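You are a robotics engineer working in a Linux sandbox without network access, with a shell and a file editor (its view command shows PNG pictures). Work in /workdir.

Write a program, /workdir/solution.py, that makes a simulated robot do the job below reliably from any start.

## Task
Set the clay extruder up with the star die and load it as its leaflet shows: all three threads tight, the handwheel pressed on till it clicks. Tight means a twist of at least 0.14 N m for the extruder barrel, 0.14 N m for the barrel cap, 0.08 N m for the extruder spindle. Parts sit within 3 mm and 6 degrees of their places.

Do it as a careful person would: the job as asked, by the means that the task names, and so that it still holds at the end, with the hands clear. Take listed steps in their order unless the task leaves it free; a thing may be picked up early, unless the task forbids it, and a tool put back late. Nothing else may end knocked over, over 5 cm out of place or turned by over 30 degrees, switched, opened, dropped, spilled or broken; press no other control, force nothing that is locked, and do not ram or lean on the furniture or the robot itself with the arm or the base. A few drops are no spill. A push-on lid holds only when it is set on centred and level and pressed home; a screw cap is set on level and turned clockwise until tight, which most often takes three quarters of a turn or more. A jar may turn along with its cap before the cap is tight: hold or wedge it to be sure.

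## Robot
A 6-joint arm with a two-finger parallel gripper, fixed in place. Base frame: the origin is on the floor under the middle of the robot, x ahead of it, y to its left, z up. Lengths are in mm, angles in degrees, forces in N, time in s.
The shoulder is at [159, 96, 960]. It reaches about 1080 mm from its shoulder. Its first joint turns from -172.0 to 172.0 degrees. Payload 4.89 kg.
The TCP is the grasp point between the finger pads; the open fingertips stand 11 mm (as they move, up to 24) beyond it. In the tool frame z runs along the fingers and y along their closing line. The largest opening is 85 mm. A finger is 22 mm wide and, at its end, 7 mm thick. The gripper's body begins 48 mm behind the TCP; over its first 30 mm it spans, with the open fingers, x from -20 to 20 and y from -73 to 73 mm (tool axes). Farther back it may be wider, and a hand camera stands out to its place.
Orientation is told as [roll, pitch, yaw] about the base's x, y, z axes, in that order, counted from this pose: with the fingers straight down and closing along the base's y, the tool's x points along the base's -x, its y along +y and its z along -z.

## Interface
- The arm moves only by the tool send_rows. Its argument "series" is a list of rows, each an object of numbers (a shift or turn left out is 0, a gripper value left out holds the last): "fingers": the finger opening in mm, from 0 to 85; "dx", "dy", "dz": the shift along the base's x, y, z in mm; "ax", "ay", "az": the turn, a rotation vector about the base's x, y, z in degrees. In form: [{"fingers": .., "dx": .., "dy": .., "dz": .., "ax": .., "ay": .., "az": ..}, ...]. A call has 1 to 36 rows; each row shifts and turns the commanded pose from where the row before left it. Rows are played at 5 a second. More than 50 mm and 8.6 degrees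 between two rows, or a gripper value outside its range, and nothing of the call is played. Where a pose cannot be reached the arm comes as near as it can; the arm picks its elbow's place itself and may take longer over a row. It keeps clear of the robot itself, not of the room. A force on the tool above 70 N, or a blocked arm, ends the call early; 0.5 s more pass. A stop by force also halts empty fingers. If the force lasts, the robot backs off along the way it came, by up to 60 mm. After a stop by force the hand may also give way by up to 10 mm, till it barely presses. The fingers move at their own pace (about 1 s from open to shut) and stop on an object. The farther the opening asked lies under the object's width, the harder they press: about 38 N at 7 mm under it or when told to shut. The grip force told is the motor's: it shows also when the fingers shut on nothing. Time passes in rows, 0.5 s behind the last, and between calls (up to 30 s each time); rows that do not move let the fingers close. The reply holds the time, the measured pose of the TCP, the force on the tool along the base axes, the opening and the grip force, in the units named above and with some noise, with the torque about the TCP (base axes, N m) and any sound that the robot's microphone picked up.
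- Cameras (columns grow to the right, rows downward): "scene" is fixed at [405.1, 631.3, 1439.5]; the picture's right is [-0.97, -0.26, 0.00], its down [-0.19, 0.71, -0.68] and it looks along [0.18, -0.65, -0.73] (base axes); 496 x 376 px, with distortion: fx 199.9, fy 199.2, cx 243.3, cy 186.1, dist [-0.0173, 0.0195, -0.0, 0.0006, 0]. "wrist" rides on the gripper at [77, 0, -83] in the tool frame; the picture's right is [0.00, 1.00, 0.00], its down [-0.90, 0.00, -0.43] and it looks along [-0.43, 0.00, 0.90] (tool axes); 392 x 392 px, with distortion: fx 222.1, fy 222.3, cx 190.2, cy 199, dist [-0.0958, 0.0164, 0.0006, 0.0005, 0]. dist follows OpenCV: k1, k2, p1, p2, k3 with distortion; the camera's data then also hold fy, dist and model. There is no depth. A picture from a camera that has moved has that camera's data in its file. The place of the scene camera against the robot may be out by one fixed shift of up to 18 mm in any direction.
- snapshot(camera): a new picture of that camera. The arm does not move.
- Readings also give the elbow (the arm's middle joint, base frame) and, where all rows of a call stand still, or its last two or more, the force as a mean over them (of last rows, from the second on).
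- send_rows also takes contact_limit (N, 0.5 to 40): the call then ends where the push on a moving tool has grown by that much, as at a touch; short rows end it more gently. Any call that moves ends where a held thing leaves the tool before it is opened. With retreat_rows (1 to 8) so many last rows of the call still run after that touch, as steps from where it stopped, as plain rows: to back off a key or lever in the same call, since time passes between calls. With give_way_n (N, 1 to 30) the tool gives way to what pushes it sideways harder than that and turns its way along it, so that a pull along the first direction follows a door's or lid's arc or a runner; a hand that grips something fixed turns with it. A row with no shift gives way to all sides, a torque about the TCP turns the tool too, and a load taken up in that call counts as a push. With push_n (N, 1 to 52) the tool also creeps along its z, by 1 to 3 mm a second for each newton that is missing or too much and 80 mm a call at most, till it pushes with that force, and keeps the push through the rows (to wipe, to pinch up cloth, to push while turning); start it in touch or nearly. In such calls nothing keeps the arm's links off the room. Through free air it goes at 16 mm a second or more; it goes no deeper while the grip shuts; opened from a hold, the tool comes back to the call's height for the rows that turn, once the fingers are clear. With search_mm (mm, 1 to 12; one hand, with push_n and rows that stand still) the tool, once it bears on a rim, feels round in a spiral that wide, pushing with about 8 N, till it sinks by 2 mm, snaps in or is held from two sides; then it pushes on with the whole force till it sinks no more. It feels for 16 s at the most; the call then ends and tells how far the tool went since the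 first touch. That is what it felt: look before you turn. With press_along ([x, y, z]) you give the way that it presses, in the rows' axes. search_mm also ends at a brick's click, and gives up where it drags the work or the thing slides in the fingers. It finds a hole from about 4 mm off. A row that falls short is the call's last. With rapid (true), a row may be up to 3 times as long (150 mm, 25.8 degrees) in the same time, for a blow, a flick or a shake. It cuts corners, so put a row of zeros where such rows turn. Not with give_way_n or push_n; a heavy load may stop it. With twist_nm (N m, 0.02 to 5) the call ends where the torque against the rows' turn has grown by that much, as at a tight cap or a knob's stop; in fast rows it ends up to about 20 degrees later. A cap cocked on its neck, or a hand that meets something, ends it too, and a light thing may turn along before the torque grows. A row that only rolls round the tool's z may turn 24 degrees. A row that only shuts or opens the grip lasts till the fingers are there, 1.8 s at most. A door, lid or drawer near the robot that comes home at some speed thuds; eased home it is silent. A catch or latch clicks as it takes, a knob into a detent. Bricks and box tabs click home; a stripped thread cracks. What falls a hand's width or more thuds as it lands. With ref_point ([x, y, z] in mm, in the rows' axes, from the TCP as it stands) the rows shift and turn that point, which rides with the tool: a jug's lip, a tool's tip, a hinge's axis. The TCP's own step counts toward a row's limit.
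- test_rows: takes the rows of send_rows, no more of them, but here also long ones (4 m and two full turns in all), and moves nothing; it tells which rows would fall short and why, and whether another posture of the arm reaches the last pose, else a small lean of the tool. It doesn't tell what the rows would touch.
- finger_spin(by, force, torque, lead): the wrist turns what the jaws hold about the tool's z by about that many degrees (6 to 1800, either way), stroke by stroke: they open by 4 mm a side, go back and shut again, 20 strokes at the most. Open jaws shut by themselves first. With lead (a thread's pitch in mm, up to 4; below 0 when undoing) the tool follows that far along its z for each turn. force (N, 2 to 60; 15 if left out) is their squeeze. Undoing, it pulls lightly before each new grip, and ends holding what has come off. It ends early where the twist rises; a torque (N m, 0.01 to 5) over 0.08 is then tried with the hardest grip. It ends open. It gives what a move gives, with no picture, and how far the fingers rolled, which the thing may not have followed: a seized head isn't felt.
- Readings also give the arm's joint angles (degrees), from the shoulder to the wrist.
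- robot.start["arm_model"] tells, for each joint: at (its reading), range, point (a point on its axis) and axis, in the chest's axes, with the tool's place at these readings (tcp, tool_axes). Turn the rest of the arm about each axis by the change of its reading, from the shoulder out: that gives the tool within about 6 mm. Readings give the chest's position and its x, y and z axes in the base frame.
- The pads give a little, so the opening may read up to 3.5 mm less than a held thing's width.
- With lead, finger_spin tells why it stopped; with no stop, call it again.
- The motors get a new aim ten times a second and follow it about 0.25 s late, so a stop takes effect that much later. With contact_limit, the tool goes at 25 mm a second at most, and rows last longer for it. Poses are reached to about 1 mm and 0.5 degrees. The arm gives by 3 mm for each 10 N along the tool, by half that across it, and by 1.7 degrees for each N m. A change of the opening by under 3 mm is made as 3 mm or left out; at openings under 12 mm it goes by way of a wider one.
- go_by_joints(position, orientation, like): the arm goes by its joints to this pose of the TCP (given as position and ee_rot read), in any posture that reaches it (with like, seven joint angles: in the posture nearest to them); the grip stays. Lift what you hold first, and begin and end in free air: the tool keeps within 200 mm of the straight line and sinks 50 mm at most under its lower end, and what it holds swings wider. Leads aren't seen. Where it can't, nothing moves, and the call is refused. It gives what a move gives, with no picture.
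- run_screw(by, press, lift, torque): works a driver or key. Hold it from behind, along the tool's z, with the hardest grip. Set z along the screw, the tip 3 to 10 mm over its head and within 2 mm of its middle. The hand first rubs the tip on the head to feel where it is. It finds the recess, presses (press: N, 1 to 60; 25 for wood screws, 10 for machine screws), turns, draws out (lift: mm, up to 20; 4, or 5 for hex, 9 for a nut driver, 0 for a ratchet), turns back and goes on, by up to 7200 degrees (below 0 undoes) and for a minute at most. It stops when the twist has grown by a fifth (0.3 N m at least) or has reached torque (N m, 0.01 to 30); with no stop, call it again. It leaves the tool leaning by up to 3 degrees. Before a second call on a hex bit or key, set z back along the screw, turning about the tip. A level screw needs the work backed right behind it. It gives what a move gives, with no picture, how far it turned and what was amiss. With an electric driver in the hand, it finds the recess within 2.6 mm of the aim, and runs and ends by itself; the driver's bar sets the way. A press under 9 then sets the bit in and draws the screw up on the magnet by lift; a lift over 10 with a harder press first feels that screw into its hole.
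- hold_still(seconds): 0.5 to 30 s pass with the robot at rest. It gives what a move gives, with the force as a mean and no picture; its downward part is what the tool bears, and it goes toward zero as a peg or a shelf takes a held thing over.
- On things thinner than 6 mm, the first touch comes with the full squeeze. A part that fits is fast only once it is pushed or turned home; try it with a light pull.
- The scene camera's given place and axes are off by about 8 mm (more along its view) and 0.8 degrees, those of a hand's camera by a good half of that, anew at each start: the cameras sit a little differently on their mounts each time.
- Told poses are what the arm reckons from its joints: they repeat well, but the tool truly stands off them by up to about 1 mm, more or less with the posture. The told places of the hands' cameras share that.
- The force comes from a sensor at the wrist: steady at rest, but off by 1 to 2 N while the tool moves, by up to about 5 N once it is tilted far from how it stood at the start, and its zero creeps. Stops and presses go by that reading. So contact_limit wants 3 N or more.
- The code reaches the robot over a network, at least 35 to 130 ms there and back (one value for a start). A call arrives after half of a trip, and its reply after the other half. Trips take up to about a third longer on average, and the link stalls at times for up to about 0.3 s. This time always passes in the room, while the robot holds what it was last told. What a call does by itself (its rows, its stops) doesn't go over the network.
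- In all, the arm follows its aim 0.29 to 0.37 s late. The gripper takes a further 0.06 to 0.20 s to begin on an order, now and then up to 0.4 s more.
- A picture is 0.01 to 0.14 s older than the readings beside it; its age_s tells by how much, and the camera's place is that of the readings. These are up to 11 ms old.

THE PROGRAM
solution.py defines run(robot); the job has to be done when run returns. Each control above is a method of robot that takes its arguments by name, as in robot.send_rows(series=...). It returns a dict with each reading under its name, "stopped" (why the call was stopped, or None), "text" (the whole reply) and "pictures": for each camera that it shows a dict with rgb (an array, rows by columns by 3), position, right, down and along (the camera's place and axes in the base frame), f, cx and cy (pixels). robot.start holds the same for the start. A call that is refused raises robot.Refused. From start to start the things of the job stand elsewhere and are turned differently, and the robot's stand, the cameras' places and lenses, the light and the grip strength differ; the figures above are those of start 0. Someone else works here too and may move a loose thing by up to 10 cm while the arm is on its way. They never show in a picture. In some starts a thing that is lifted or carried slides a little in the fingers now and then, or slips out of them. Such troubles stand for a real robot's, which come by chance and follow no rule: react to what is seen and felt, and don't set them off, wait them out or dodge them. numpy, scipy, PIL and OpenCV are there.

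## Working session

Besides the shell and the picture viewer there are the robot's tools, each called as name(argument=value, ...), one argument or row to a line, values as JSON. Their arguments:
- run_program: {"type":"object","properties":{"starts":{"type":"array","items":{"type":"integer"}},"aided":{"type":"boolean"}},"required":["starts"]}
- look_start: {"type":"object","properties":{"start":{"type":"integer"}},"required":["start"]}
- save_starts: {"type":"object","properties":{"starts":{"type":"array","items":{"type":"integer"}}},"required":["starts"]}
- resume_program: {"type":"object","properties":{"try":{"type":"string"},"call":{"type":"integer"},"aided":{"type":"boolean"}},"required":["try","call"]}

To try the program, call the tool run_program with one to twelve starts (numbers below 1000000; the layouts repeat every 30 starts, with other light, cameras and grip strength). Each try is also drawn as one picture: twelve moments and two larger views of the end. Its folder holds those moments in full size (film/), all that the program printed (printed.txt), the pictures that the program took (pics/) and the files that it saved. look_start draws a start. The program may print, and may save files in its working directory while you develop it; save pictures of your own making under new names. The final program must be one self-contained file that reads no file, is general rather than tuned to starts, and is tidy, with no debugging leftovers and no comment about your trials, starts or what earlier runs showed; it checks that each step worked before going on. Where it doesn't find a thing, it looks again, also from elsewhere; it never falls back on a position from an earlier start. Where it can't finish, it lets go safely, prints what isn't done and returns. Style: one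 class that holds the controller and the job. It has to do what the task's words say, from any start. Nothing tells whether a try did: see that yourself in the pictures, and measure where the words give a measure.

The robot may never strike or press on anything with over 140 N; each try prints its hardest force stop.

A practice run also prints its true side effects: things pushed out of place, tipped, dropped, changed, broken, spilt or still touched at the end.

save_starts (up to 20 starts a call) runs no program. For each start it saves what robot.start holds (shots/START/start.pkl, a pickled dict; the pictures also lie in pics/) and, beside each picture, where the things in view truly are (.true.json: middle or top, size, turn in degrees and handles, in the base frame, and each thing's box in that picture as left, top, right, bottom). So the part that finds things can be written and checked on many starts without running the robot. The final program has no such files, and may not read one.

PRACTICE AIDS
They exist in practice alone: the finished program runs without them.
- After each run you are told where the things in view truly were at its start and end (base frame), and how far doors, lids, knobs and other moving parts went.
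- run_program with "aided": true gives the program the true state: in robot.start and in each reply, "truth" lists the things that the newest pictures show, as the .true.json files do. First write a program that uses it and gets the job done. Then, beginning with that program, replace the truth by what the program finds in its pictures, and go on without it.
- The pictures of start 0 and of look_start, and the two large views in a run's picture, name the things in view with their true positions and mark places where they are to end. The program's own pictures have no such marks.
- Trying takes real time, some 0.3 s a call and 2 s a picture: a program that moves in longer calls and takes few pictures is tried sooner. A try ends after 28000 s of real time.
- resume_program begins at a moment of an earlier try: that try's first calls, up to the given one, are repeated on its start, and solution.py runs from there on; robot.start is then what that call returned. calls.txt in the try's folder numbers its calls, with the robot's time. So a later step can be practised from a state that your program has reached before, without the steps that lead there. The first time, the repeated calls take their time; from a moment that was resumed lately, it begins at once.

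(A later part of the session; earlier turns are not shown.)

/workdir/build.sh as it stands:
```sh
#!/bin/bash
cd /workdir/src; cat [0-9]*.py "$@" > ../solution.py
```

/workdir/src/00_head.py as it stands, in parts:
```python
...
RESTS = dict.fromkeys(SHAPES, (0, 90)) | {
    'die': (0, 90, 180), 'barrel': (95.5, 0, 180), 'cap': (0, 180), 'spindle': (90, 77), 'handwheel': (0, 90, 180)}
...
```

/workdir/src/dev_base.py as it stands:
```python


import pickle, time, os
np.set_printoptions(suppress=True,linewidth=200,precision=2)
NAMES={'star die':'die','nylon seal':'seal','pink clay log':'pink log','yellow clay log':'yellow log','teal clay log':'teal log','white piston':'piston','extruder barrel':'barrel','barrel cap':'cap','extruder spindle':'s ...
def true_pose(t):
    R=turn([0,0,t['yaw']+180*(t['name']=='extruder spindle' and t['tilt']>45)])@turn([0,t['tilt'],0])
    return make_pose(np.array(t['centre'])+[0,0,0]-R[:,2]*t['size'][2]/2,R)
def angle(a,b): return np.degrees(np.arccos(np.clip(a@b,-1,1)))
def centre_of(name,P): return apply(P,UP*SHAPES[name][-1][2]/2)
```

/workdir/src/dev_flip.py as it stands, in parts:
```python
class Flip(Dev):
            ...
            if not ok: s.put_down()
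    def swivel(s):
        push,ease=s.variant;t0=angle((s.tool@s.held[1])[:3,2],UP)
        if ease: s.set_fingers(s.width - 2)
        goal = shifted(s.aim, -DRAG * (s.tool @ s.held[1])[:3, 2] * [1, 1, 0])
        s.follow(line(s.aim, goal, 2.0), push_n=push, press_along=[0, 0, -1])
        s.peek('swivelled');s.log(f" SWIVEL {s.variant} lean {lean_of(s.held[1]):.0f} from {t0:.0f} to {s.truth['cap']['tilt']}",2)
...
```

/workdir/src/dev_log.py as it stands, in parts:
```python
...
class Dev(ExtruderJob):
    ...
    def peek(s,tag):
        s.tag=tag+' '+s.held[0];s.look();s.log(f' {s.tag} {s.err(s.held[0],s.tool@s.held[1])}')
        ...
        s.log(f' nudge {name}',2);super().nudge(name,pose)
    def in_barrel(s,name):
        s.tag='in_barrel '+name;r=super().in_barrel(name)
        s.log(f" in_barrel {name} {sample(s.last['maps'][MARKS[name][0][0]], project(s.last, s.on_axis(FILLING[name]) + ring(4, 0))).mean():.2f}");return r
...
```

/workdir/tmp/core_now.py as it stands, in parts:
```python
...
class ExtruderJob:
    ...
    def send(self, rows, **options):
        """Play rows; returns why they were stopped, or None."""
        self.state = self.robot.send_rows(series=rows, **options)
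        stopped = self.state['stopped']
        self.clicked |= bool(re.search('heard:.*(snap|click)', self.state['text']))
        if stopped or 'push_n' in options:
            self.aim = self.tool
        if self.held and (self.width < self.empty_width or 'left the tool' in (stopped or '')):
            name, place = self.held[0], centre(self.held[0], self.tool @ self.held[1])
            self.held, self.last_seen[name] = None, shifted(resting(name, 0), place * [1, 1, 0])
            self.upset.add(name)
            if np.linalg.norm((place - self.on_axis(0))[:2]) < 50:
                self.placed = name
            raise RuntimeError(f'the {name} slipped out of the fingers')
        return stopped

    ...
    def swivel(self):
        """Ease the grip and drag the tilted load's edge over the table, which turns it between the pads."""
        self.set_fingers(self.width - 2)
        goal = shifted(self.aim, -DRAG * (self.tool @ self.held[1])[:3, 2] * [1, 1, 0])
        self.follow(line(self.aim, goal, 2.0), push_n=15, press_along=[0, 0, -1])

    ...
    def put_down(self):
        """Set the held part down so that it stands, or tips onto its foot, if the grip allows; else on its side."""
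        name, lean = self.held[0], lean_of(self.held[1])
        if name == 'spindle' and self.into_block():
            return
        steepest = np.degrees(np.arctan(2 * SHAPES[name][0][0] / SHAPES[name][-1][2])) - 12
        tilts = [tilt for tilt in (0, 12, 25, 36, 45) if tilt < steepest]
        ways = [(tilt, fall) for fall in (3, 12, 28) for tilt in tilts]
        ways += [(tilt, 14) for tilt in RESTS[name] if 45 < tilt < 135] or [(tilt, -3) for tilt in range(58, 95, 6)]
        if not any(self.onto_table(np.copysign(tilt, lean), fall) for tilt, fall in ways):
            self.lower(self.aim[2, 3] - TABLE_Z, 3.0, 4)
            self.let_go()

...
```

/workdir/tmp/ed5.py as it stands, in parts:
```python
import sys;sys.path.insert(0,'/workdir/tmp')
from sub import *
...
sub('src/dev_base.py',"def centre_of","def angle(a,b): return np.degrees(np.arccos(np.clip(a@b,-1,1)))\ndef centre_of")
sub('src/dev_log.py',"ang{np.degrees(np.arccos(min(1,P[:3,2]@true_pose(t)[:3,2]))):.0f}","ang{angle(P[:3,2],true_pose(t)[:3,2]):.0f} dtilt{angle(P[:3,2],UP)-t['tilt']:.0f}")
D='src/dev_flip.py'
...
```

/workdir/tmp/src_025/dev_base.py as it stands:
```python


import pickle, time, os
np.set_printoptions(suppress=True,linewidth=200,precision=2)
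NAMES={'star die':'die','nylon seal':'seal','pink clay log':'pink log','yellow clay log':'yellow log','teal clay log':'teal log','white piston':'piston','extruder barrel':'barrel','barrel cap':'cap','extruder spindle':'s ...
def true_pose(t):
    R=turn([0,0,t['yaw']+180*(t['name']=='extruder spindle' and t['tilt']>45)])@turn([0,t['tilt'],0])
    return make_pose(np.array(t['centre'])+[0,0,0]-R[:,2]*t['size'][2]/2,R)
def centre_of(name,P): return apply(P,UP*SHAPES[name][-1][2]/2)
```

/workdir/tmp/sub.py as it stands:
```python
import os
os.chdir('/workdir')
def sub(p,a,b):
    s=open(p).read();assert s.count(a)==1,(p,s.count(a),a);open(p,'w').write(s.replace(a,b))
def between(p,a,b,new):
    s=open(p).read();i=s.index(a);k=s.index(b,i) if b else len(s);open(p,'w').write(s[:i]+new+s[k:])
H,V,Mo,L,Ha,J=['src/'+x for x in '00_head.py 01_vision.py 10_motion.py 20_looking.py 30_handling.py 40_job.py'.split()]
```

```bash
cd /workdir; python - <<'E'
import sys;sys.path.insert(0,'/workdir/tmp')
from sub import *
sub(Ha,"or [(tilt, -3) for tilt in range(58, 95, 6)]\n","or [(tilt, -3) for tilt in range(58, 95, 6)]\n        ways += [(tilt, 14) for tilt in RESTS[name] if tilt > 135]\n")
E
./build.sh dev_base.py dev_log.py dev_flip.py; python -c "import solution"
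```

```text
(no output)
```

run_program(
  starts=[0,5,9],
  aided=true,
)

```text
start 0: the program ran to its end; ended at 476 s after 184 calls; force stops 0; side effects: none; picture: runs/029_start0/film.png
truly, at the start (base frame, mm): star die middle [530.0, 135.0, 746.0], turned 60.0 degrees; nylon seal middle [760.0, 329.0, 744.0], turned 124.0 degrees; pink clay log middle [687.0, 229.0, 748.0], turned 117.0 degrees; yellow clay log middle [626.0, 260.0, 748.0], turned -90.0 degrees; teal clay log middle [731.0, 199.0, 748.0], turned -142.0 degrees; white piston middle [962.0, 121.0, 747.0], turned -86.0 degrees; extruder barrel middle [818.0, 141.0, 760.0], turned -94.0 degrees; barrel cap middle [558.0, 240.0, 750.0], turned 177.0 degrees; extruder spindle middle [619.0, 60.0, 753.0], turned 103.0 degrees; red handwheel middle [909.0, 75.0, 750.0], turned 156.0 degrees
truly, at the end (base frame, mm): star die middle [530.0, 135.0, 746.0], turned 60.0 degrees; nylon seal middle [760.0, 329.0, 744.0], turned 124.0 degrees; pink clay log middle [687.0, 229.0, 748.0], turned 117.0 degrees; yellow clay log middle [626.0, 260.0, 748.0], turned -90.0 degrees; teal clay log middle [731.0, 199.0, 748.0], turned -142.0 degrees; white piston middle [962.0, 121.0, 747.0], turned -86.0 degrees; extruder barrel middle [818.0, 141.0, 760.0], turned -94.0 degrees; barrel cap middle [700.0, -24.0, 750.0], turned -76.0 degrees; extruder spindle middle [642.0, 108.0, 753.0], turned -2.0 degrees; red handwheel middle [909.0, 75.0, 750.0], turned 156.0 degrees; spindle block middle [811.0, 33.0, 758.0], turned -45.0 degrees; ribbon die middle [747.0, 274.0, 746.0], turned -45.0 degrees; hair die middle [663.0, 359.0, 746.0], turned -45.0 degrees; green lid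 middle [405.0, 234.0, 746.0], turned -45.0 degrees; extruder leaflet middle [955.0, 344.0, 873.0], turned -46.0 degrees
 cap: seen tilt 0 true 0
 FLIP cap 90 True
 cap: seen tilt 180 true 178
 SWIVEL (15, 1) lean 125 from 76 to 71
 cap: seen tilt 180 true 180
 cap: seen tilt 180 true 180
 SWIVEL (8, 1) lean 125 from 76 to 75
 cap: seen tilt 180 true 180
 cap: seen tilt 180 true 180
 SWIVEL (25, 1) lean 125 from 76 to 32
 cap: seen tilt 0 true 0
 cap: seen tilt 0 true 0
 FLIP cap 90 True
 cap: seen tilt 180 true 180
 SWIVEL (15, 0) lean 125 from 76 to 75
 cap: seen tilt 180 true 180
real 421s calls 184

start 5: the program ran to its end; ended at 533 s after 210 calls; force stops 0; side effects: none; picture: runs/029_start5/film.png
truly, at the start (base frame, mm): star die middle [664.0, 27.0, 746.0], turned -63.0 degrees; nylon seal middle [892.0, 120.0, 744.0], turned 157.0 degrees; pink clay log middle [584.0, 193.0, 748.0], turned 29.0 degrees; yellow clay log middle [610.0, 57.0, 748.0], turned -156.0 degrees; teal clay log middle [519.0, 143.0, 748.0], turned -156.0 degrees; white piston middle [460.0, 169.0, 747.0], turned -166.0 degrees; extruder barrel middle [761.0, -74.0, 760.0], turned 163.0 degrees; barrel cap middle [831.0, 144.0, 750.0], turned -127.0 degrees; extruder spindle middle [758.0, 172.0, 753.0], turned -173.0 degrees; red handwheel middle [641.0, 251.0, 750.0], turned 6.0 degrees; hair die middle [663.0, 359.0, 746.0], turned -45.0 degrees; wooden tray middle [546.0, 447.0, 752.0], turned -45.0 degrees; green lid middle [405.0, 234.0, 746.0], turned -45.0 degrees; ribbon die middle [747.0, 274.0, 746.0], turned -45.0 degrees; red lid middle [354.0, 286.0, 746.0], turned -45.0 degrees; clay tub strip middle [355.0, 390.0, 755.0], turned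 -45.0 degrees
truly, at the end (base frame, mm): nylon seal middle [893.0, 36.0, 744.0], turned 162.0 degrees; pink clay log middle [584.0, 193.0, 748.0], turned 29.0 degrees; teal clay log middle [519.0, 143.0, 748.0], turned -156.0 degrees; white piston middle [460.0, 169.0, 747.0], turned -166.0 degrees; extruder barrel middle [761.0, -74.0, 760.0], turned 163.0 degrees; barrel cap middle [534.0, 244.0, 750.0], turned 3.0 degrees; extruder spindle middle [758.0, 172.0, 753.0], turned -173.0 degrees; red handwheel middle [641.0, 251.0, 750.0], turned 6.0 degrees; green lid middle [405.0, 234.0, 746.0], turned -45.0 degrees; hair die middle [663.0, 359.0, 746.0], turned -45.0 degrees; wooden tray middle [546.0, 447.0, 752.0], turned -45.0 degrees; red lid middle [354.0, 286.0, 746.0], turned -45.0 degrees; ribbon die middle [747.0, 274.0, 746.0], turned -45.0 degrees; clay tub strip middle [355.0, 390.0, 755.0], turned -45.0 degrees; purple lid middle [302.0, 337.0, 746.0], turned -45.0 degrees; blue lid middle [250.0, 389.0, 746.0], turned -45.0 degrees
 cap: seen tilt 0 true 0
 FLIP cap 90 True
 cap: seen tilt 180 true 180
 SWIVEL (15, 1) lean 125 from 76 to 32
 cap: seen tilt 0 true 0
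 cap: seen tilt 0 true 0
 FLIP cap 90 True
 cap: seen tilt 180 true 180
 SWIVEL (8, 1) lean 125 from 76 to 75
 cap: seen tilt 180 true 169
 cap: seen tilt 180 true 169
 SWIVEL (25, 1) lean 125 from 76 to 34
 cap: seen tilt 0 true 0
 cap: seen tilt 0 true 0
 FLIP cap 90 True
 cap: seen tilt 180 true 180
 SWIVEL (15, 0) lean 125 from 76 to 73
 cap: seen tilt 180 true 180
real 455s calls 210

start 9: the program ran to its end; ended at 1015 s after 325 calls; force stops 0; side effects: press cap is still touched; picture: runs/029_start9/film.png
truly, at the start (base frame, mm): star die middle [806.0, 279.0, 746.0], turned -138.0 degrees; nylon seal middle [827.0, -20.0, 744.0], turned 144.0 degrees; pink clay log middle [768.0, 23.0, 748.0], turned 64.0 degrees; yellow clay log middle [677.0, 149.0, 748.0], turned -21.0 degrees; teal clay log middle [691.0, -4.0, 748.0], turned -46.0 degrees; white piston middle [656.0, 99.0, 747.0], turned 91.0 degrees; extruder barrel middle [891.0, 116.0, 760.0], turned -3.0 degrees; barrel cap middle [905.0, -129.0, 750.0], turned 82.0 degrees; extruder spindle middle [1032.0, 51.0, 753.0], turned 55.0 degrees; red handwheel middle [930.0, 199.0, 750.0], turned -166.0 degrees; red lid middle [460.0, 250.0, 746.0], turned -45.0 degrees; green lid middle [511.0, 199.0, 746.0], turned -45.0 degrees; purple lid middle [408.0, 302.0, 746.0], turned -45.0 degrees; clay tub strip middle [461.0, 355.0, 755.0], turned -45.0 degrees; blue lid middle [356.0, 354.0, 746.0], turned -45.0 degrees; wooden tray middle [652.0, 412.0, 752.0], turned -45.0 degrees
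truly, at the end (base frame, mm): star die middle [806.0, 279.0, 746.0], turned -138.0 degrees; nylon seal middle [827.0, -20.0, 744.0], turned 144.0 degrees; pink clay log middle [768.0, 23.0, 748.0], turned 64.0 degrees; yellow clay log middle [677.0, 149.0, 748.0], turned -21.0 degrees; teal clay log middle [691.0, -4.0, 748.0], turned -46.0 degrees; white piston middle [656.0, 99.0, 747.0], turned 91.0 degrees; extruder barrel middle [891.0, 116.0, 760.0], turned -3.0 degrees; barrel cap middle [1009.0, 8.0, 824.0], turned 69.0 degrees; extruder spindle middle [1032.0, 51.0, 753.0], turned 55.0 degrees; red handwheel middle [930.0, 199.0, 750.0], turned -166.0 degrees; spindle block middle [917.0, -2.0, 758.0], turned -45.0 degrees; ribbon die middle [853.0, 238.0, 746.0], turned -45.0 degrees; extruder leaflet middle [1049.0, 312.0, 873.0], turned -41.0 degrees; hair die middle [769.0, 323.0, 746.0], turned -45.0 degrees
 cap: seen tilt 0 true 0
 FLIP cap 90 True
 cap: seen tilt 180 true 180
!! cap the cap slipped out of the fingers
 cap: seen tilt 0 true 0
 cap: seen tilt 0 true 0
 FLIP cap 90 True
 cap: seen tilt 180 true 172
 SWIVEL (8, 1) lean 125 from 76 to 76
 cap: seen tilt 180 true 180
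 cap: seen tilt 180 true 180
!! cap the cap slipped out of the fingers
!! cap there is no free way for the arm
Traceback (most recent call last):
  File "solution.py", line 1535, in run
    try: j.run()
         ~~~~~^^
  File "solution.py", line 1532, in run
    s.locate(name)
    ~~~~~~~~^^^^^^
  File "solution.py", line 1521, in locate
    P=super().locate(name);s.log(f" {name}: seen tilt {np.degrees(np.arccos(P[2,2])):.0f} true {s.truth[name]['tilt']:.0f}",2);return P
  File "solution.py", line 1451, in locate
    s.tag='locate '+name;P=super().locate(name);s.log(f' located {name} at {apply(invert(s.bench),centre_of(name,P)).round()} {s.err(name,P)} tilt {np.degrees(np.arccos(P[2,2])):.0f} score {s.scores[name]:.2f}');s.tag='pick '+name;return P
                           ~~~~~~~~~~~~~~^^^^^^
  File "solution.py", line 955, in locate
    raise RuntimeError(f'the {name} is nowhere to be seen')
RuntimeError: the cap is nowhere to be seen

real 1244s calls 325
```

```bash
cd /workdir; n=$(grep -n '^!!' runs/029_start9/log.txt | sed -n 2p | cut -d: -f1); sed -n "$((n-22)),$((n+14))p" runs/029_start9/log.txt | cut -c1-230; echo; n=$(grep -n '^!!' runs/029_start9/log.txt | sed -n 1p | cut -d: -f1); sed -n "$((n-6)),$((n+2))p" runs/029_start9/log.txt | cut -c1-230; echo; grep -B4 -A6 "push_n': 25" runs/029_start0/log.txt | cut -c1-200
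```

```text
   #137 t359 {'n': 33} p[ 199.8 -200.5   47.3] F[-0.1, 0.6, -0.3] Tz0.03 w55.4 
  view 46 #138 locate cap
 located cap at [ 199. -118.   10.] err[-0.2 -0.9  0. ] ang0 dtilt0 tilt 180 score 0.60
 cap: seen tilt 180 true 180
   #139 t367 {'n': 14} p[ 199.5 -131.8   69.9] F[-1.1, 1.3, 1.4] Tz-0.16 w55.4 
   #140 t368 {'n': 1, 'fingers': 61.0} p[ 199.4 -131.8   69.9] F[-1.1, 1.0, 1.8] Tz-0.14 w61.7 
  view 47 #141 pick cap
   #142 t372 {'n': 5} p[ 199.4 -131.6   46.7] F[-0.7, 1.4, 1.5] Tz-0.13 w61.7 
   #143 t374 {'n': 3} p[ 199.9 -132.6   46.1] F[-0.9, 1.1, 1.6] Tz-0.13 w61.7 
   #144 t377 {'contact_limit': 6, 'n': 11} p[ 199.6 -132.6   24.8] F[-1.0, 1.6, 1.4] Tz-0.17 w61.7 
   #145 t378 {'n': 1, 'fingers': 31.0} p[ 199.7 -132.6   24.9] F[-1.0, 1.4, 1.6] Tz-0.17 w41.6 
 grip cap (41, 6, 4) lean 125 in [ 4.46  0.   15.01] w 41.6
   #146 t381 {'contact_limit': 15, 'n': 10} p[ 199.9 -132.4   69.3] F[-0.7, 1.4, 0.8] Tz-0.15 w41.6 
  view 48 #147 lifted cap
 lifted cap err[-0.1 -0.7  0.4] ang0 dtilt-0
   #148 t389 {'n': 35} p[ 162.3 -124.6   58.8] F[-0.3, 1.5, 2.0] Tz-0.02 w41.6 
   #149 t391 {'n': 4} p[ 162.2 -124.4   43.9] F[-0.4, 1.4, 2.3] Tz-0.03 w41.6 
  view 49 #150 hover cap
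 hover cap err[-0.9  0.2 -0.9] ang116 dtilt-0
   #151 t395 {'contact_limit': 4, 'n': 18} p[ 162.5 -124.3   32.5] F[0.1, 1.5, 3.3] Tz-0.07 w41.6 stopped in row 16: the force on the tool changed by as much as was asked; the commanded pose now lies on the row's line, as far alon
   #152 t396 {'n': 1, 'fingers': 39.6} p[ 162.4 -124.2   32.5] F[-0.1, 1.6, 2.5] Tz-0.06 w41.6 
   #153 t400 {'push_n': 25, 'press_along': [0, 0, -1], 'n': 11} p[ 148.  -129.9   21.9] F[0.4, 2.4, 5.3] Tz-0.12 w40.3 stopped in row 11: the held thing left the tool; the commanded pose is now the measured one
!! cap the cap slipped out of the fingers
   #154 t402 {'n': 7} p[ 148.4 -129.3   70.1] F[0.0, 1.4, 1.6] Tz-0.06 w40.3 
   #155 t407 {'n': 20} p[166.7 -62.  183.7] F[0.7, -0.1, -1.5] Tz-0.01 w40.3 
  view 50 #156 locate cap
  notice: cap err[  40.4   13.2 -164. ] ang109 dtilt109
   #157 t412 {'n': 12} p[-65.4 -65.4 183.7] F[0.7, -0.2, -1.9] Tz0.0 w40.3 
  view 51 #158 locate cap
  notice: cap err[  38.6  -15.4 -164. ] ang109 dtilt109
   #159 t420 {'n': 24} p[ -11.7 -129.6   61.1] F[0.2, 0.0, -0.4] Tz0.0 w40.3 
  view 52 #160 locate cap
  notice: no teal log; cap err[-13.2 -23.3 -38. ] ang139 dtilt139
   #161 t426 {'n': 12} p[ -38.5 -212.6   74.2] F[0.6, 0.1, -1.6] Tz-0.01 w40.3 
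  view 53 #162 locate cap
  notice: no cap
   #163 t432 {'n': 15} p[ 177.8 -171.3  183.3] F[-0.6, 0.2, -0.4] Tz-0.02 w40.3 

   #70 t177 {'n': 4} p[ 164.2 -129.1   43.8] F[-0.2, 1.4, 2.7] Tz-0.06 w41.9 
  view 24 #71 hover cap
 hover cap err[-1.8 -0.2 -0.7] ang14 dtilt0
   #72 t181 {'contact_limit': 4, 'n': 18} p[ 163.8 -129.1   34. ] F[0.0, 1.6, 3.4] Tz-0.09 w41.9 stopped in row 15: the force on the tool changed by as much as was asked; the commanded pose now lies on the row's line, as far along
   #73 t183 {'n': 1, 'fingers': 39.9} p[ 163.8 -129.1   34. ] F[0.1, 1.8, 2.7] Tz-0.12 w41.9 
   #74 t186 {'push_n': 15, 'press_along': [0, 0, -1], 'n': 11} p[ 148.8 -137.9   22.5] F[-1.5, 2.4, 4.9] Tz-0.02 w40.3 stopped in row 11: the held thing left the tool; the commanded pose is now the measured one
!! cap the cap slipped out of the fingers
   #75 t188 {'n': 7} p[ 149.5 -138.4   69.7] F[-0.2, 1.5, 2.0] Tz-0.09 w40.9 
   #76 t193 {'n': 19} p[164.8 -64.4 183.5] F[0.4, 0.1, -0.7] Tz-0.02 w40.3 

  view 42 #121 hover cap
 hover cap err[ 0.1 -0.   0.9] ang107 dtilt0
   #122 t315 {'contact_limit': 4, 'n': 18} p[  84.4 -128.7   34.9] F[1.0, 0.0, 2.0] Tz-0.05 w42.0 stopped in row 12: the force on the tool changed by as much as was asked; the commanded pose now lies 
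   #123 t317 {'n': 1, 'fingers': 40.0} p[  84.4 -128.7   34.9] F[1.2, -0.4, 1.5] Tz-0.01 w42.0 
   #124 t320 {'push_n': 25, 'press_along': [0, 0, -1], 'n': 11} p[  72.5 -135.4   22.7] F[12.8, -1.6, 25.5] Tz0.02 w42.0 
  view 43 #125 swivelled cap
 swivelled cap err[ 3.2 -0.5 -8.2] ang100 dtilt42
 SWIVEL (25, 1) lean 125 from 76 to 32
   #126 t322 {'n': 1, 'fingers': 56.0} p[  72.4 -135.4   22.8] F[1.1, 0.2, 1.6] Tz-0.05 w56.0 
   #127 t325 {'n': 7} p[  68.7 -137.4   60.8] F[0.4, -0.2, 1.3] Tz-0.02 w56.0 
   #128 t326 {'n': 4} p[  73.1 -135.6   70.9] F[0.5, -0.4, 1.2] Tz0.0 w56.0 
```

View /workdir/runs/029_start9/film.png

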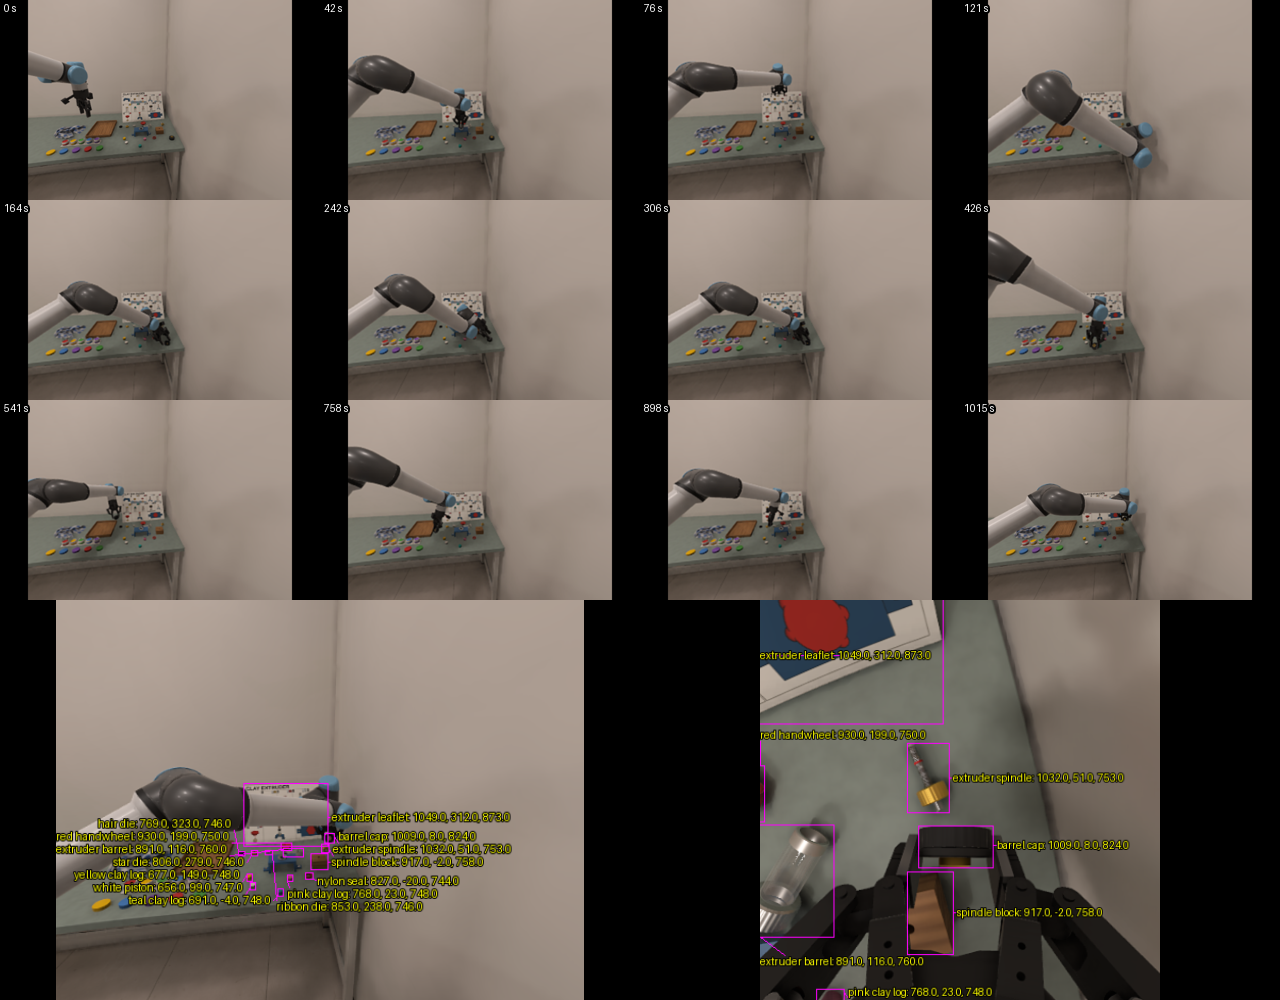

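```bash
cd /workdir; python - <<'E'
import sys;sys.path.insert(0,'/workdir/tmp')
from sub import *
sub(Mo,"if self.held and (self.width < self.empty_width or 'left the tool' in (stopped or '')):","if self.held and self.width < self.empty_width:")
sub(Ha,"push_n=15, press_along","push_n=26, press_along")
sub(Ha,"[(tilt, -3) for","[(tilt, -5) for")
sub('src/dev_log.py',"    def in_barrel(s,name):","""    def swivel(s):
        super().swivel();s.peek('swivelled')
    def in_barrel(s,name):""")
E
./build.sh dev_base.py dev_log.py; python -c "import solution"
```

```text
(no output)
```

run_program(
  starts=[65,68,69,72,73,74,75,77,78,79,80,81],
  aided=true,
)

```text
start 65: the program ran to its end; ended at 1047 s after 362 calls; force stops 0; side effects: none; picture: runs/030_start65/film.png
truly, at the start (base frame, mm): star die middle [664.0, 27.0, 746.0], turned -63.0 degrees; nylon seal middle [892.0, 120.0, 744.0], turned 157.0 degrees; pink clay log middle [584.0, 193.0, 748.0], turned 29.0 degrees; yellow clay log middle [610.0, 57.0, 748.0], turned -156.0 degrees; teal clay log middle [519.0, 143.0, 748.0], turned -156.0 degrees; white piston middle [460.0, 169.0, 747.0], turned -166.0 degrees; extruder barrel middle [761.0, -74.0, 760.0], turned 163.0 degrees; barrel cap middle [831.0, 144.0, 750.0], turned -127.0 degrees; red handwheel middle [641.0, 251.0, 750.0], turned 6.0 degrees; clay tub strip middle [355.0, 390.0, 755.0], turned -45.0 degrees; red lid middle [354.0, 286.0, 746.0], turned -45.0 degrees; purple lid middle [302.0, 337.0, 746.0], turned -45.0 degrees; wooden tray middle [546.0, 447.0, 752.0], turned -45.0 degrees; green lid middle [405.0, 234.0, 746.0], turned -45.0 degrees; blue lid middle [250.0, 389.0, 746.0], turned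 -45.0 degrees; tea towel middle [339.0, 624.0, 756.0], its own corners [[316.0, 655.0, 741.0], [316.0, 521.0, 757.0], [384.0, 535.0, 741.0], [327.0, 731.0, 742.0]], 29% lying open
truly, at the end (base frame, mm): nylon seal middle [698.0, 132.0, 807.0], turned 129.0 degrees; extruder barrel middle [698.0, 132.0, 835.0], turned 70.0 degrees; barrel cap middle [698.0, 132.0, 880.0], turned -97.0 degrees; extruder spindle middle [698.0, 132.0, 906.0], turned -150.0 degrees; red handwheel middle [698.0, 132.0, 939.0], turned -45.0 degrees; spindle block middle [811.0, 33.0, 758.0], turned -45.0 degrees; ribbon die middle [747.0, 274.0, 746.0], turned -45.0 degrees; extruder leaflet middle [946.0, 285.0, 873.0], turned -46.0 degrees; hair die middle [663.0, 359.0, 746.0], turned -45.0 degrees; green lid middle [405.0, 234.0, 746.0], turned -45.0 degrees
The extruder is set up and loaded.
real 1431s calls 362

start 68: the program ran to its end; ended at 1090 s after 367 calls; force stops 0; side effects: none; picture: runs/030_start68/film.png
truly, at the start (base frame, mm): star die middle [677.0, 243.0, 746.0], turned 143.0 degrees; nylon seal middle [917.0, -106.0, 744.0], turned 118.0 degrees; pink clay log middle [783.0, -123.0, 748.0], turned 45.0 degrees; yellow clay log middle [610.0, 63.0, 748.0], turned -173.0 degrees; teal clay log middle [778.0, -51.0, 748.0], turned -57.0 degrees; white piston middle [736.0, -78.0, 747.0], turned -140.0 degrees; extruder barrel middle [626.0, 150.0, 760.0], turned -93.0 degrees; barrel cap middle [808.0, 11.0, 750.0], turned 118.0 degrees; extruder spindle middle [726.0, 87.0, 753.0], turned -4.0 degrees; red handwheel middle [776.0, 220.0, 750.0], turned 18.0 degrees; green lid middle [511.0, 199.0, 746.0], turned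 -45.0 degrees; red lid middle [460.0, 250.0, 746.0], turned -45.0 degrees; purple lid middle [408.0, 302.0, 746.0], turned -45.0 degrees; clay tub strip middle [461.0, 355.0, 755.0], turned -45.0 degrees; blue lid middle [356.0, 354.0, 746.0], turned -45.0 degrees; wooden tray middle [652.0, 412.0, 752.0], turned -45.0 degrees
truly, at the end (base frame, mm): nylon seal middle [804.0, 97.0, 807.0], turned 109.0 degrees; yellow clay log middle [804.0, 97.0, 835.0], turned -146.0 degrees; teal clay log middle [804.0, 97.0, 851.0], turned -22.0 degrees; extruder barrel middle [804.0, 97.0, 835.0], turned -161.0 degrees; barrel cap middle [804.0, 97.0, 880.0], turned 98.0 degrees; extruder spindle middle [804.0, 97.0, 906.0], turned 130.0 degrees; red handwheel middle [804.0, 97.0, 939.0], turned -46.0 degrees; spindle block middle [917.0, -2.0, 758.0], turned -45.0 degrees; ribbon die middle [853.0, 238.0, 746.0], turned -45.0 degrees; extruder leaflet middle [1025.0, 299.0, 873.0], turned -55.0 degrees; hair die middle [769.0, 323.0, 746.0], turned -45.0 degrees; green lid middle [511.0, 199.0, 746.0], turned -45.0 degrees
The extruder is set up and loaded.
real 1443s calls 367

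start 69: the program ran to its end; ended at 1290 s after 507 calls; force stops 0; side effects: none; picture: runs/030_start69/film.png
truly, at the start (base frame, mm): star die middle [806.0, 279.0, 746.0], turned -138.0 degrees; nylon seal middle [828.0, -20.0, 744.0], turned 144.0 degrees; pink clay log middle [768.0, 23.0, 748.0], turned 65.0 degrees; yellow clay log middle [677.0, 149.0, 748.0], turned -21.0 degrees; teal clay log middle [691.0, -3.0, 748.0], turned -46.0 degrees; white piston middle [656.0, 99.0, 747.0], turned 91.0 degrees; extruder barrel middle [891.0, 116.0, 760.0], turned -3.0 degrees; barrel cap middle [905.0, -129.0, 750.0], turned 82.0 degrees; extruder spindle middle [1032.0, 51.0, 753.0], turned 55.0 degrees; red handwheel middle [930.0, 199.0, 750.0], turned -166.0 degrees; green lid middle [511.0, 199.0, 746.0], turned -45.0 degrees; red lid middle [460.0, 250.0, 746.0], turned -45.0 degrees; purple lid middle [408.0, 302.0, 746.0], turned -45.0 degrees; clay tub strip middle [461.0, 355.0, 755.0], turned -45.0 degrees
truly, at the end (base frame, mm): nylon seal middle [804.0, 97.0, 807.0], turned 134.0 degrees; pink clay log middle [804.0, 97.0, 819.0], turned 100.0 degrees; yellow clay log middle [804.0, 98.0, 835.0], turned 10.0 degrees; teal clay log middle [803.0, 97.0, 851.0], turned -2.0 degrees; extruder barrel middle [804.0, 97.0, 835.0], turned -104.0 degrees; barrel cap middle [804.0, 97.0, 880.0], turned 132.0 degrees; extruder spindle middle [1169.0, 92.0, 753.0], turned 128.0 degrees; red handwheel middle [990.0, 180.0, 750.0], turned -168.0 degrees; spindle block middle [917.0, -2.0, 758.0], turned -45.0 degrees; extruder leaflet middle [1049.0, 313.0, 873.0], turned -41.0 degrees; ribbon die middle [853.0, 239.0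, 746.0], turned -45.0 degrees; hair die middle [768.0, 323.0, 746.0], turned -45.0 degrees
Trouble: the spindle slipped out of the fingers.
Trouble: the spindle slipped out of the fingers.
Trouble: the spindle is nowhere to be seen.
Trouble: the spindle is nowhere to be seen.
Trouble: the spindle is nowhere to be seen.
Trouble: the spindle is nowhere to be seen.
Trouble: the spindle is nowhere to be seen.
Trouble: the spindle is nowhere to be seen.
Not done: fitting the spindle, the handwheel.
real 1535s calls 507

start 72: the program ran to its end; ended at 1372 s after 461 calls; force stops 0; side effects: none; picture: runs/030_start72/film.png
truly, at the start (base frame, mm): star die middle [212.0, 559.0, 746.0], turned -51.0 degrees; nylon seal middle [279.0, 396.0, 744.0], turned 169.0 degrees; pink clay log middle [418.0, 622.0, 748.0], turned 108.0 degrees; yellow clay log middle [624.0, 375.0, 748.0], turned -29.0 degrees; teal clay log middle [323.0, 570.0, 748.0], turned -143.0 degrees; white piston middle [628.0, 461.0, 747.0], turned -24.0 degrees; extruder barrel middle [446.0, 537.0, 760.0], turned -12.0 degrees; barrel cap middle [375.0, 362.0, 750.0], turned -136.0 degrees; extruder spindle middle [460.0, 419.0, 753.0], turned -31.0 degrees; red handwheel middle [574.0, 599.0, 750.0], turned 111.0 degrees; wooden tray middle [70.0, 602.0, 752.0], turned 0.0 degrees; hair die middle [215.0, 622.0, 746.0], turned 0.0 degrees; clay tub strip middle [-25.0, 427.0, 755.0], turned 0.0 degrees; red lid middle [48.0, 352.0, 746.0], turned 0.0 degrees; green lid middle [121.0, 352.0, 746.0], turned 0.0 degrees; purple lid middle [-25.0, 352.0, 746.0], turned 0.0 degrees
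truly, at the end (base frame, mm): extruder barrel middle [400.0, 487.0, 835.0], turned 41.0 degrees; barrel cap middle [400.0, 487.0, 880.0], turned -91.0 degrees; red handwheel middle [400.0, 487.0, 939.0], turned 59.0 degrees; spindle block middle [550.0, 498.0, 758.0], turned 0.0 degrees; ribbon die middle [335.0, 622.0, 746.0], turned 0.0 degrees; hair die middle [215.0, 622.0, 746.0], turned 0.0 degrees; extruder leaflet middle [416.0, 809.0, 873.0], turned 2.0 degrees; green lid middle [121.0, 352.0, 746.0], turned 0.0 degrees
Trouble: the fingers did not close on the die.
Trouble: the barrel slipped out of the fingers.
Trouble: the spindle slipped out of the fingers.
The extruder is set up and loaded.
real 1471s calls 461

start 73: the program ran to its end; ended at 1112 s after 356 calls; force stops 0; side effects: none; picture: runs/030_start73/film.png
truly, at the start (base frame, mm): star die middle [852.0, 57.0, 746.0], turned 175.0 degrees; nylon seal middle [447.0, 187.0, 744.0], turned 78.0 degrees; pink clay log middle [790.0, 209.0, 748.0], turned -87.0 degrees; yellow clay log middle [521.0, 85.0, 748.0], turned 50.0 degrees; teal clay log middle [566.0, 212.0, 748.0], turned -32.0 degrees; white piston middle [510.0, 26.0, 747.0], turned -171.0 degrees; extruder barrel middle [748.0, 138.0, 760.0], turned 9.0 degrees; barrel cap middle [615.0, -2.0, 750.0], turned 135.0 degrees; extruder spindle middle [686.0, -62.0, 753.0], turned -8.0 degrees; red handwheel middle [650.0, 189.0, 750.0], turned -91.0 degrees
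truly, at the end (base frame, mm): pink clay log middle [663.0, 97.0, 819.0], turned -59.0 degrees; yellow clay log middle [663.0, 97.0, 835.0], turned 81.0 degrees; teal clay log middle [663.0, 97.0, 851.0], turned -13.0 degrees; extruder barrel middle [663.0, 97.0, 835.0], turned 177.0 degrees; barrel cap middle [663.0, 97.0, 880.0], turned 175.0 degrees; extruder spindle middle [663.0, 97.0, 906.0], turned 83.0 degrees; red handwheel middle [663.0, 97.0, 939.0], turned -45.0 degrees; spindle block middle [776.0, -2.0, 758.0], turned -45.0 degrees; ribbon die middle [712.0, 238.0, 746.0], turned -45.0 degrees; extruder leaflet middle [903.0, 286.0, 873.0], turned -44.0 degrees; hair die middle [627.0, 323.0, 746.0], turned -45.0 degrees; green lid middle [370.0, 199.0, 746.0], turned -45.0 degrees
The extruder is set up and loaded.
real 1250s calls 356

start 74: the program ran to its end; ended at 1219 s after 423 calls; force stops 0; side effects: none; picture: runs/030_start74/film.png
truly, at the start (base frame, mm): star die middle [502.0, 438.0, 746.0], turned 23.0 degrees; nylon seal middle [394.0, 456.0, 744.0], turned 67.0 degrees; pink clay log middle [457.0, 574.0, 748.0], turned 172.0 degrees; yellow clay log middle [314.0, 433.0, 748.0], turned 107.0 degrees; teal clay log middle [479.0, 377.0, 748.0], turned -139.0 degrees; white piston middle [304.0, 543.0, 747.0], turned -48.0 degrees; extruder barrel middle [358.0, 679.0, 760.0], turned -36.0 degrees; barrel cap middle [546.0, 363.0, 750.0], turned 38.0 degrees; extruder spindle middle [537.0, 552.0, 753.0], turned 10.0 degrees; red handwheel middle [645.0, 678.0, 750.0], turned 176.0 degrees; spindle block middle [650.0, 497.0, 758.0], turned 0.0 degrees; ribbon die middle [435.0, 622.0, 746.0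], turned 0.0 degrees; green lid middle [221.0, 352.0, 746.0], turned 0.0 degrees; hair die middle [315.0, 622.0, 746.0], turned 0.0 degrees
truly, at the end (base frame, mm): nylon seal middle [500.0, 487.0, 807.0], turned 45.0 degrees; extruder barrel middle [500.0, 487.0, 835.0], turned -105.0 degrees; barrel cap middle [500.0, 487.0, 880.0], turned 83.0 degrees; extruder spindle middle [500.0, 487.0, 906.0], turned 134.0 degrees; red handwheel middle [500.0, 487.0, 939.0], turned 120.0 degrees; spindle block middle [650.0, 497.0, 758.0], turned 0.0 degrees; ribbon die middle [435.0, 622.0, 746.0], turned 0.0 degrees; hair die middle [315.0, 622.0, 746.0], turned 0.0 degrees; extruder leaflet middle [540.0, 826.0, 873.0], turned 0.0 degrees; green lid middle [221.0, 352.0, 746.0], turned 0.0 degrees
The extruder is set up and loaded.
real 1382s calls 423

start 75: the program ran to its end; ended at 1193 s after 422 calls; force stops 0; side effects: none; picture: runs/030_start75/film.png
truly, at the start (base frame, mm): star die middle [733.0, 210.0, 746.0], turned -14.0 degrees; nylon seal middle [864.0, 166.0, 744.0], turned 119.0 degrees; pink clay log middle [653.0, -10.0, 748.0], turned -21.0 degrees; yellow clay log middle [624.0, 225.0, 748.0], turned -79.0 degrees; teal clay log middle [581.0, 55.0, 748.0], turned 161.0 degrees; white piston middle [626.0, -80.0, 747.0], turned -28.0 degrees; extruder barrel middle [912.0, 92.0, 760.0], turned 33.0 degrees; barrel cap middle [411.0, 151.0, 750.0], turned 24.0 degrees; extruder spindle middle [494.0, 170.0, 753.0], turned 100.0 degrees; red handwheel middle [702.0, -126.0, 750.0], turned 15.0 degrees; wooden tray middle [475.0, 447.0, 752.0], turned -45.0 degrees; hair die middle [592.0, 359.0, 746.0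], turned -45.0 degrees; clay tub strip middle [284.0, 390.0, 755.0], turned -45.0 degrees; red lid middle [283.0, 286.0, 746.0], turned -45.0 degrees; green lid middle [334.0, 234.0, 746.0], turned -45.0 degrees; purple lid middle [231.0, 337.0, 746.0], turned -45.0 degrees
truly, at the end (base frame, mm): nylon seal middle [627.0, 132.0, 807.0], turned 92.0 degrees; pink clay log middle [627.0, 132.0, 819.0], turned 27.0 degrees; yellow clay log middle [627.0, 132.0, 835.0], turned -101.0 degrees; teal clay log middle [627.0, 132.0, 851.0], turned -165.0 degrees; extruder barrel middle [627.0, 132.0, 835.0], turned -168.0 degrees; barrel cap middle [627.0, 132.0, 880.0], turned 34.0 degrees; extruder spindle middle [627.0, 132.0, 906.0], turned -154.0 degrees; red handwheel middle [627.0, 132.0, 939.0], turned 15.0 degrees; spindle block middle [740.0, 33.0, 758.0], turned -45.0 degrees; ribbon die middle [677.0, 274.0, 746.0], turned -45.0 degrees; hair die middle [592.0, 359.0, 746.0], turned -45.0 degrees; extruder leaflet middle [895.0, 343.0, 873.0], turned -45.0 degrees; green lid middle [334.0, 234.0, 746.0], turned -45.0 degrees
solution.py:1451: RuntimeWarning: invalid value encountered in arccos
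  s.tag='locate '+name;P=super().locate(name);s.log(f' located {name} at {apply(invert(s.bench),centre_of(name,P)).round()} {s.err(name,P)} tilt {np.degrees(np.arccos(P[2,2])):.0f} score {s.scores[name]:.2f}');s.tag='pick '+name;return P
The extruder is set up and loaded.
real 1426s calls 422

start 77: the program ran to its end; ended at 1234 s after 420 calls; force stops 0; side effects: none; picture: runs/030_start77/film.png
truly, at the start (base frame, mm): star die middle [577.0, 11.0, 746.0], turned -142.0 degrees; nylon seal middle [538.0, 65.0, 744.0], turned -82.0 degrees; pink clay log middle [608.0, -46.0, 748.0], turned -48.0 degrees; yellow clay log middle [755.0, -222.0, 748.0], turned -38.0 degrees; teal clay log middle [641.0, 24.0, 748.0], turned 3.0 degrees; white piston middle [670.0, 108.0, 747.0], turned 51.0 degrees; extruder barrel middle [910.0, -128.0, 760.0], turned -36.0 degrees; barrel cap middle [832.0, 108.0, 750.0], turned -95.0 degrees; extruder spindle middle [942.0, -32.0, 753.0], turned 103.0 degrees; red handwheel middle [915.0, 75.0, 750.0], turned 173.0 degrees
truly, at the end (base frame, mm): nylon seal middle [734.0, 26.0, 807.0], turned -102.0 degrees; pink clay log middle [734.0, 26.0, 819.0], turned -8.0 degrees; yellow clay log middle [733.0, 26.0, 835.0], turned 11.0 degrees; teal clay log middle [733.0, 27.0, 851.0], turned 37.0 degrees; extruder barrel middle [733.0, 26.0, 835.0], turned -151.0 degrees; barrel cap middle [733.0, 26.0, 880.0], turned -55.0 degrees; extruder spindle middle [733.0, 26.0, 906.0], turned -41.0 degrees; red handwheel middle [733.0, 26.0, 939.0], turned 135.0 degrees; spindle block middle [846.0, -73.0, 758.0], turned -45.0 degrees; ribbon die middle [783.0, 168.0, 746.0], turned -45.0 degrees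; hair die middle [698.0, 253.0, 746.0], turned -45.0 degrees; extruder leaflet middle [993.0, 216.0, 873.0], turned -43.0 degrees; green lid middle [440.0, 128.0, 746.0], turned -45.0 degrees
The extruder is set up and loaded.
real 1363s calls 420

start 78: the program ran to its end; ended at 1147 s after 393 calls; force stops 0; side effects: none; picture: runs/030_start78/film.png
truly, at the start (base frame, mm): star die middle [417.0, 402.0, 746.0], turned 95.0 degrees; nylon seal middle [228.0, 416.0, 744.0], turned -50.0 degrees; pink clay log middle [467.0, 394.0, 748.0], turned -179.0 degrees; yellow clay log middle [638.0, 460.0, 748.0], turned -68.0 degrees; teal clay log middle [309.0, 533.0, 748.0], turned -28.0 degrees; white piston middle [581.0, 321.0, 747.0], turned 45.0 degrees; extruder barrel middle [396.0, 546.0, 760.0], turned 116.0 degrees; barrel cap middle [537.0, 595.0, 750.0], turned 138.0 degrees; extruder spindle middle [284.0, 409.0, 753.0], turned 83.0 degrees; red handwheel middle [453.0, 646.0, 750.0], turned -107.0 degrees; spindle block middle [550.0, 497.0, 758.0], turned 0.0 degrees
truly, at the end (base frame, mm): nylon seal middle [400.0, 487.0, 807.0], turned -73.0 degrees; pink clay log middle [400.0, 487.0, 819.0], turned -141.0 degrees; yellow clay log middle [400.0, 488.0, 835.0], turned -28.0 degrees; teal clay log middle [400.0, 488.0, 851.0], turned 22.0 degrees; extruder barrel middle [400.0, 487.0, 835.0], turned -6.0 degrees; barrel cap middle [400.0, 487.0, 880.0], turned 173.0 degrees; extruder spindle middle [400.0, 487.0, 906.0], turned 124.0 degrees; red handwheel middle [400.0, 487.0, 939.0], turned -180.0 degrees; spindle block middle [550.0, 497.0, 758.0], turned -12.0 degrees; ribbon die middle [335.0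, 622.0, 746.0], turned 0.0 degrees; hair die middle [215.0, 622.0, 746.0], turned 0.0 degrees; extruder leaflet middle [440.0, 826.0, 873.0], turned 0.0 degrees; green lid middle [121.0, 352.0, 746.0], turned 0.0 degrees
 nudge yellow log
 nudge yellow log
The extruder is set up and loaded.
real 1321s calls 393

start 79: the program ran to its end; ended at 1551 s after 529 calls; force stops 0; side effects: none; picture: runs/030_start79/film.png
truly, at the start (base frame, mm): star die middle [495.0, -392.0, 746.0], turned 21.0 degrees; nylon seal middle [624.0, -687.0, 744.0], turned -53.0 degrees; pink clay log middle [450.0, -612.0, 748.0], turned 84.0 degrees; yellow clay log middle [643.0, -478.0, 748.0], turned 105.0 degrees; teal clay log middle [601.0, -529.0, 748.0], turned 172.0 degrees; white piston middle [631.0, -573.0, 747.0], turned -24.0 degrees; extruder barrel middle [433.0, -310.0, 760.0], turned -105.0 degrees; barrel cap middle [485.0, -535.0, 750.0], turned 18.0 degrees; extruder spindle middle [411.0, -727.0, 753.0], turned 28.0 degrees; red handwheel middle [592.0, -362.0, 750.0], turned 84.0 degrees; hair die middle [672.0, -315.0, 746.0], turned -90.0 degrees; ribbon die middle [672.0, -435.0, 746.0], turned -90.0 degrees; green lid middle [402.0, -221.0, 746.0], turned -90.0 degrees; wooden tray middle [652.0, -170.0, 752.0], turned -90.0 degrees; red lid middle [402.0, -148.0, 746.0], turned -90.0 degrees; extruder leaflet middle [841.0, -498.0, 873.0], turned -94.0 degrees
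truly, at the end (base frame, mm): nylon seal middle [537.0, -500.0, 807.0], turned -111.0 degrees; yellow clay log middle [537.0, -500.0, 835.0], turned 132.0 degrees; teal clay log middle [537.0, -499.0, 851.0], turned 131.0 degrees; extruder barrel middle [537.0, -500.0, 835.0], turned 100.0 degrees; barrel cap middle [537.0, -500.0, 880.0], turned 8.0 degrees; extruder spindle middle [537.0, -500.0, 906.0], turned -73.0 degrees; red handwheel middle [537.0, -500.0, 939.0], turned -150.0 degrees; spindle block middle [547.0, -650.0, 758.0], turned -90.0 degrees; ribbon die middle [672.0, -435.0, 746.0], turned -90.0 degrees; extruder leaflet middle [841.0, -498.0, 873.0], turned -94.0 degrees; hair die middle [672.0, -315.0, 746.0], turned -90.0 degrees; green lid middle [402.0, -221.0, 746.0], turned -90.0 degrees
Trouble: the seal slipped out of the fingers.
Trouble: the barrel slipped out of the fingers.
Trouble: the cap does not go in.
Trouble: the spindle slipped out of the fingers.
Trouble: the handwheel slipped out of the fingers.
 nudge handwheel
solution.py:1451: RuntimeWarning: invalid value encountered in arccos
  s.tag='locate '+name;P=super().locate(name);s.log(f' located {name} at {apply(invert(s.bench),centre_of(name,P)).round()} {s.err(name,P)} tilt {np.degrees(np.arccos(P[2,2])):.0f} score {s.scores[name]:.2f}');s.tag='pick '+name;return P
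The extruder is set up and loaded.
real 1717s calls 529

start 80: the program ran to its end; ended at 1123 s after 440 calls; force stops 0; side effects: none; picture: runs/030_start80/film.png
truly, at the start (base frame, mm): star die middle [600.0, 182.0, 746.0], turned -148.0 degrees; nylon seal middle [931.0, 240.0, 744.0], turned -152.0 degrees; pink clay log middle [680.0, 304.0, 748.0], turned 106.0 degrees; yellow clay log middle [632.0, 100.0, 748.0], turned -17.0 degrees; teal clay log middle [792.0, 442.0, 748.0], turned 130.0 degrees; white piston middle [857.0, -79.0, 747.0], turned 9.0 degrees; extruder barrel middle [765.0, 93.0, 760.0], turned 147.0 degrees; barrel cap middle [933.0, 154.0, 750.0], turned -38.0 degrees; extruder spindle middle [675.0, 207.0, 753.0], turned -81.0 degrees; red handwheel middle [846.0, 20.0, 750.0], turned 134.0 degrees; red lid middle [460.0, 321.0, 746.0], turned -45.0 degrees; purple lid middle [408.0, 373.0, 746.0], turned -45.0 degrees; green lid middle [511.0, 269.0, 746.0], turned -45.0 degrees; clay tub strip middle [461.0, 426.0, 755.0], turned -45.0 degrees; blue lid middle [356.0, 424.0, 746.0], turned -45.0 degrees; wooden tray middle [652.0, 482.0, 752.0], turned -45.0 degrees
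truly, at the end (base frame, mm): yellow clay log middle [804.0, 168.0, 835.0], turned 37.0 degrees; white piston middle [857.0, -79.0, 747.0], turned 9.0 degrees; extruder barrel middle [804.0, 168.0, 835.0], turned 39.0 degrees; barrel cap middle [933.0, 154.0, 750.0], turned -38.0 degrees; extruder spindle middle [675.0, 207.0, 753.0], turned -81.0 degrees; red handwheel middle [846.0, 20.0, 750.0], turned 134.0 degrees; spindle block middle [917.0, 69.0, 758.0], turned -45.0 degrees; extruder leaflet middle [1074.0, 383.0, 873.0], turned -45.0 degrees
Trouble: the teal log slipped out of the fingers.
Trouble: the teal log is nowhere to be seen.
Trouble: the teal log is nowhere to be seen.
Trouble: the teal log is nowhere to be seen.
Trouble: the teal log is nowhere to be seen.
Trouble: the teal log is nowhere to be seen.
Trouble: the teal log is nowhere to be seen.
Trouble: the teal log is nowhere to be seen.
Not done: fitting the teal log, the piston, the cap, the spindle, the handwheel.
real 1188s calls 440

start 81: the program ran to its end; ended at 1244 s after 447 calls; force stops 0; side effects: none; picture: runs/030_start81/film.png
truly, at the start (base frame, mm): star die middle [933.0, 150.0, 746.0], turned 73.0 degrees; nylon seal middle [694.0, 105.0, 744.0], turned 60.0 degrees; pink clay log middle [671.0, 163.0, 748.0], turned -144.0 degrees; yellow clay log middle [805.0, 104.0, 748.0], turned 144.0 degrees; teal clay log middle [840.0, 309.0, 748.0], turned 174.0 degrees; white piston middle [827.0, 19.0, 747.0], turned 92.0 degrees; extruder barrel middle [907.0, -78.0, 760.0], turned 147.0 degrees; barrel cap middle [980.0, 227.0, 750.0], turned -48.0 degrees; extruder spindle middle [770.0, 41.0, 753.0], turned -160.0 degrees; red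 handwheel middle [839.0, 219.0, 750.0], turned 52.0 degrees
truly, at the end (base frame, mm): yellow clay log middle [839.0, 133.0, 835.0], turned 135.0 degrees; extruder barrel middle [839.0, 132.0, 835.0], turned 31.0 degrees; barrel cap middle [839.0, 132.0, 880.0], turned -35.0 degrees; extruder spindle middle [839.0, 132.0, 906.0], turned 167.0 degrees; red handwheel middle [839.0, 132.0, 939.0], turned -45.0 degrees; spindle block middle [952.0, 33.0, 758.0], turned -45.0 degrees; ribbon die middle [889.0, 274.0, 746.0], turned -45.0 degrees; hair die middle [804.0, 359.0, 746.0], turned -45.0 degrees; extruder leaflet middle [1079.0, 347.0, 873.0], turned -41.0 degrees; green lid middle [547.0, 234.0, 746.0], turned -45.0 degrees
The extruder is set up and loaded.
real 1464s calls 447
```

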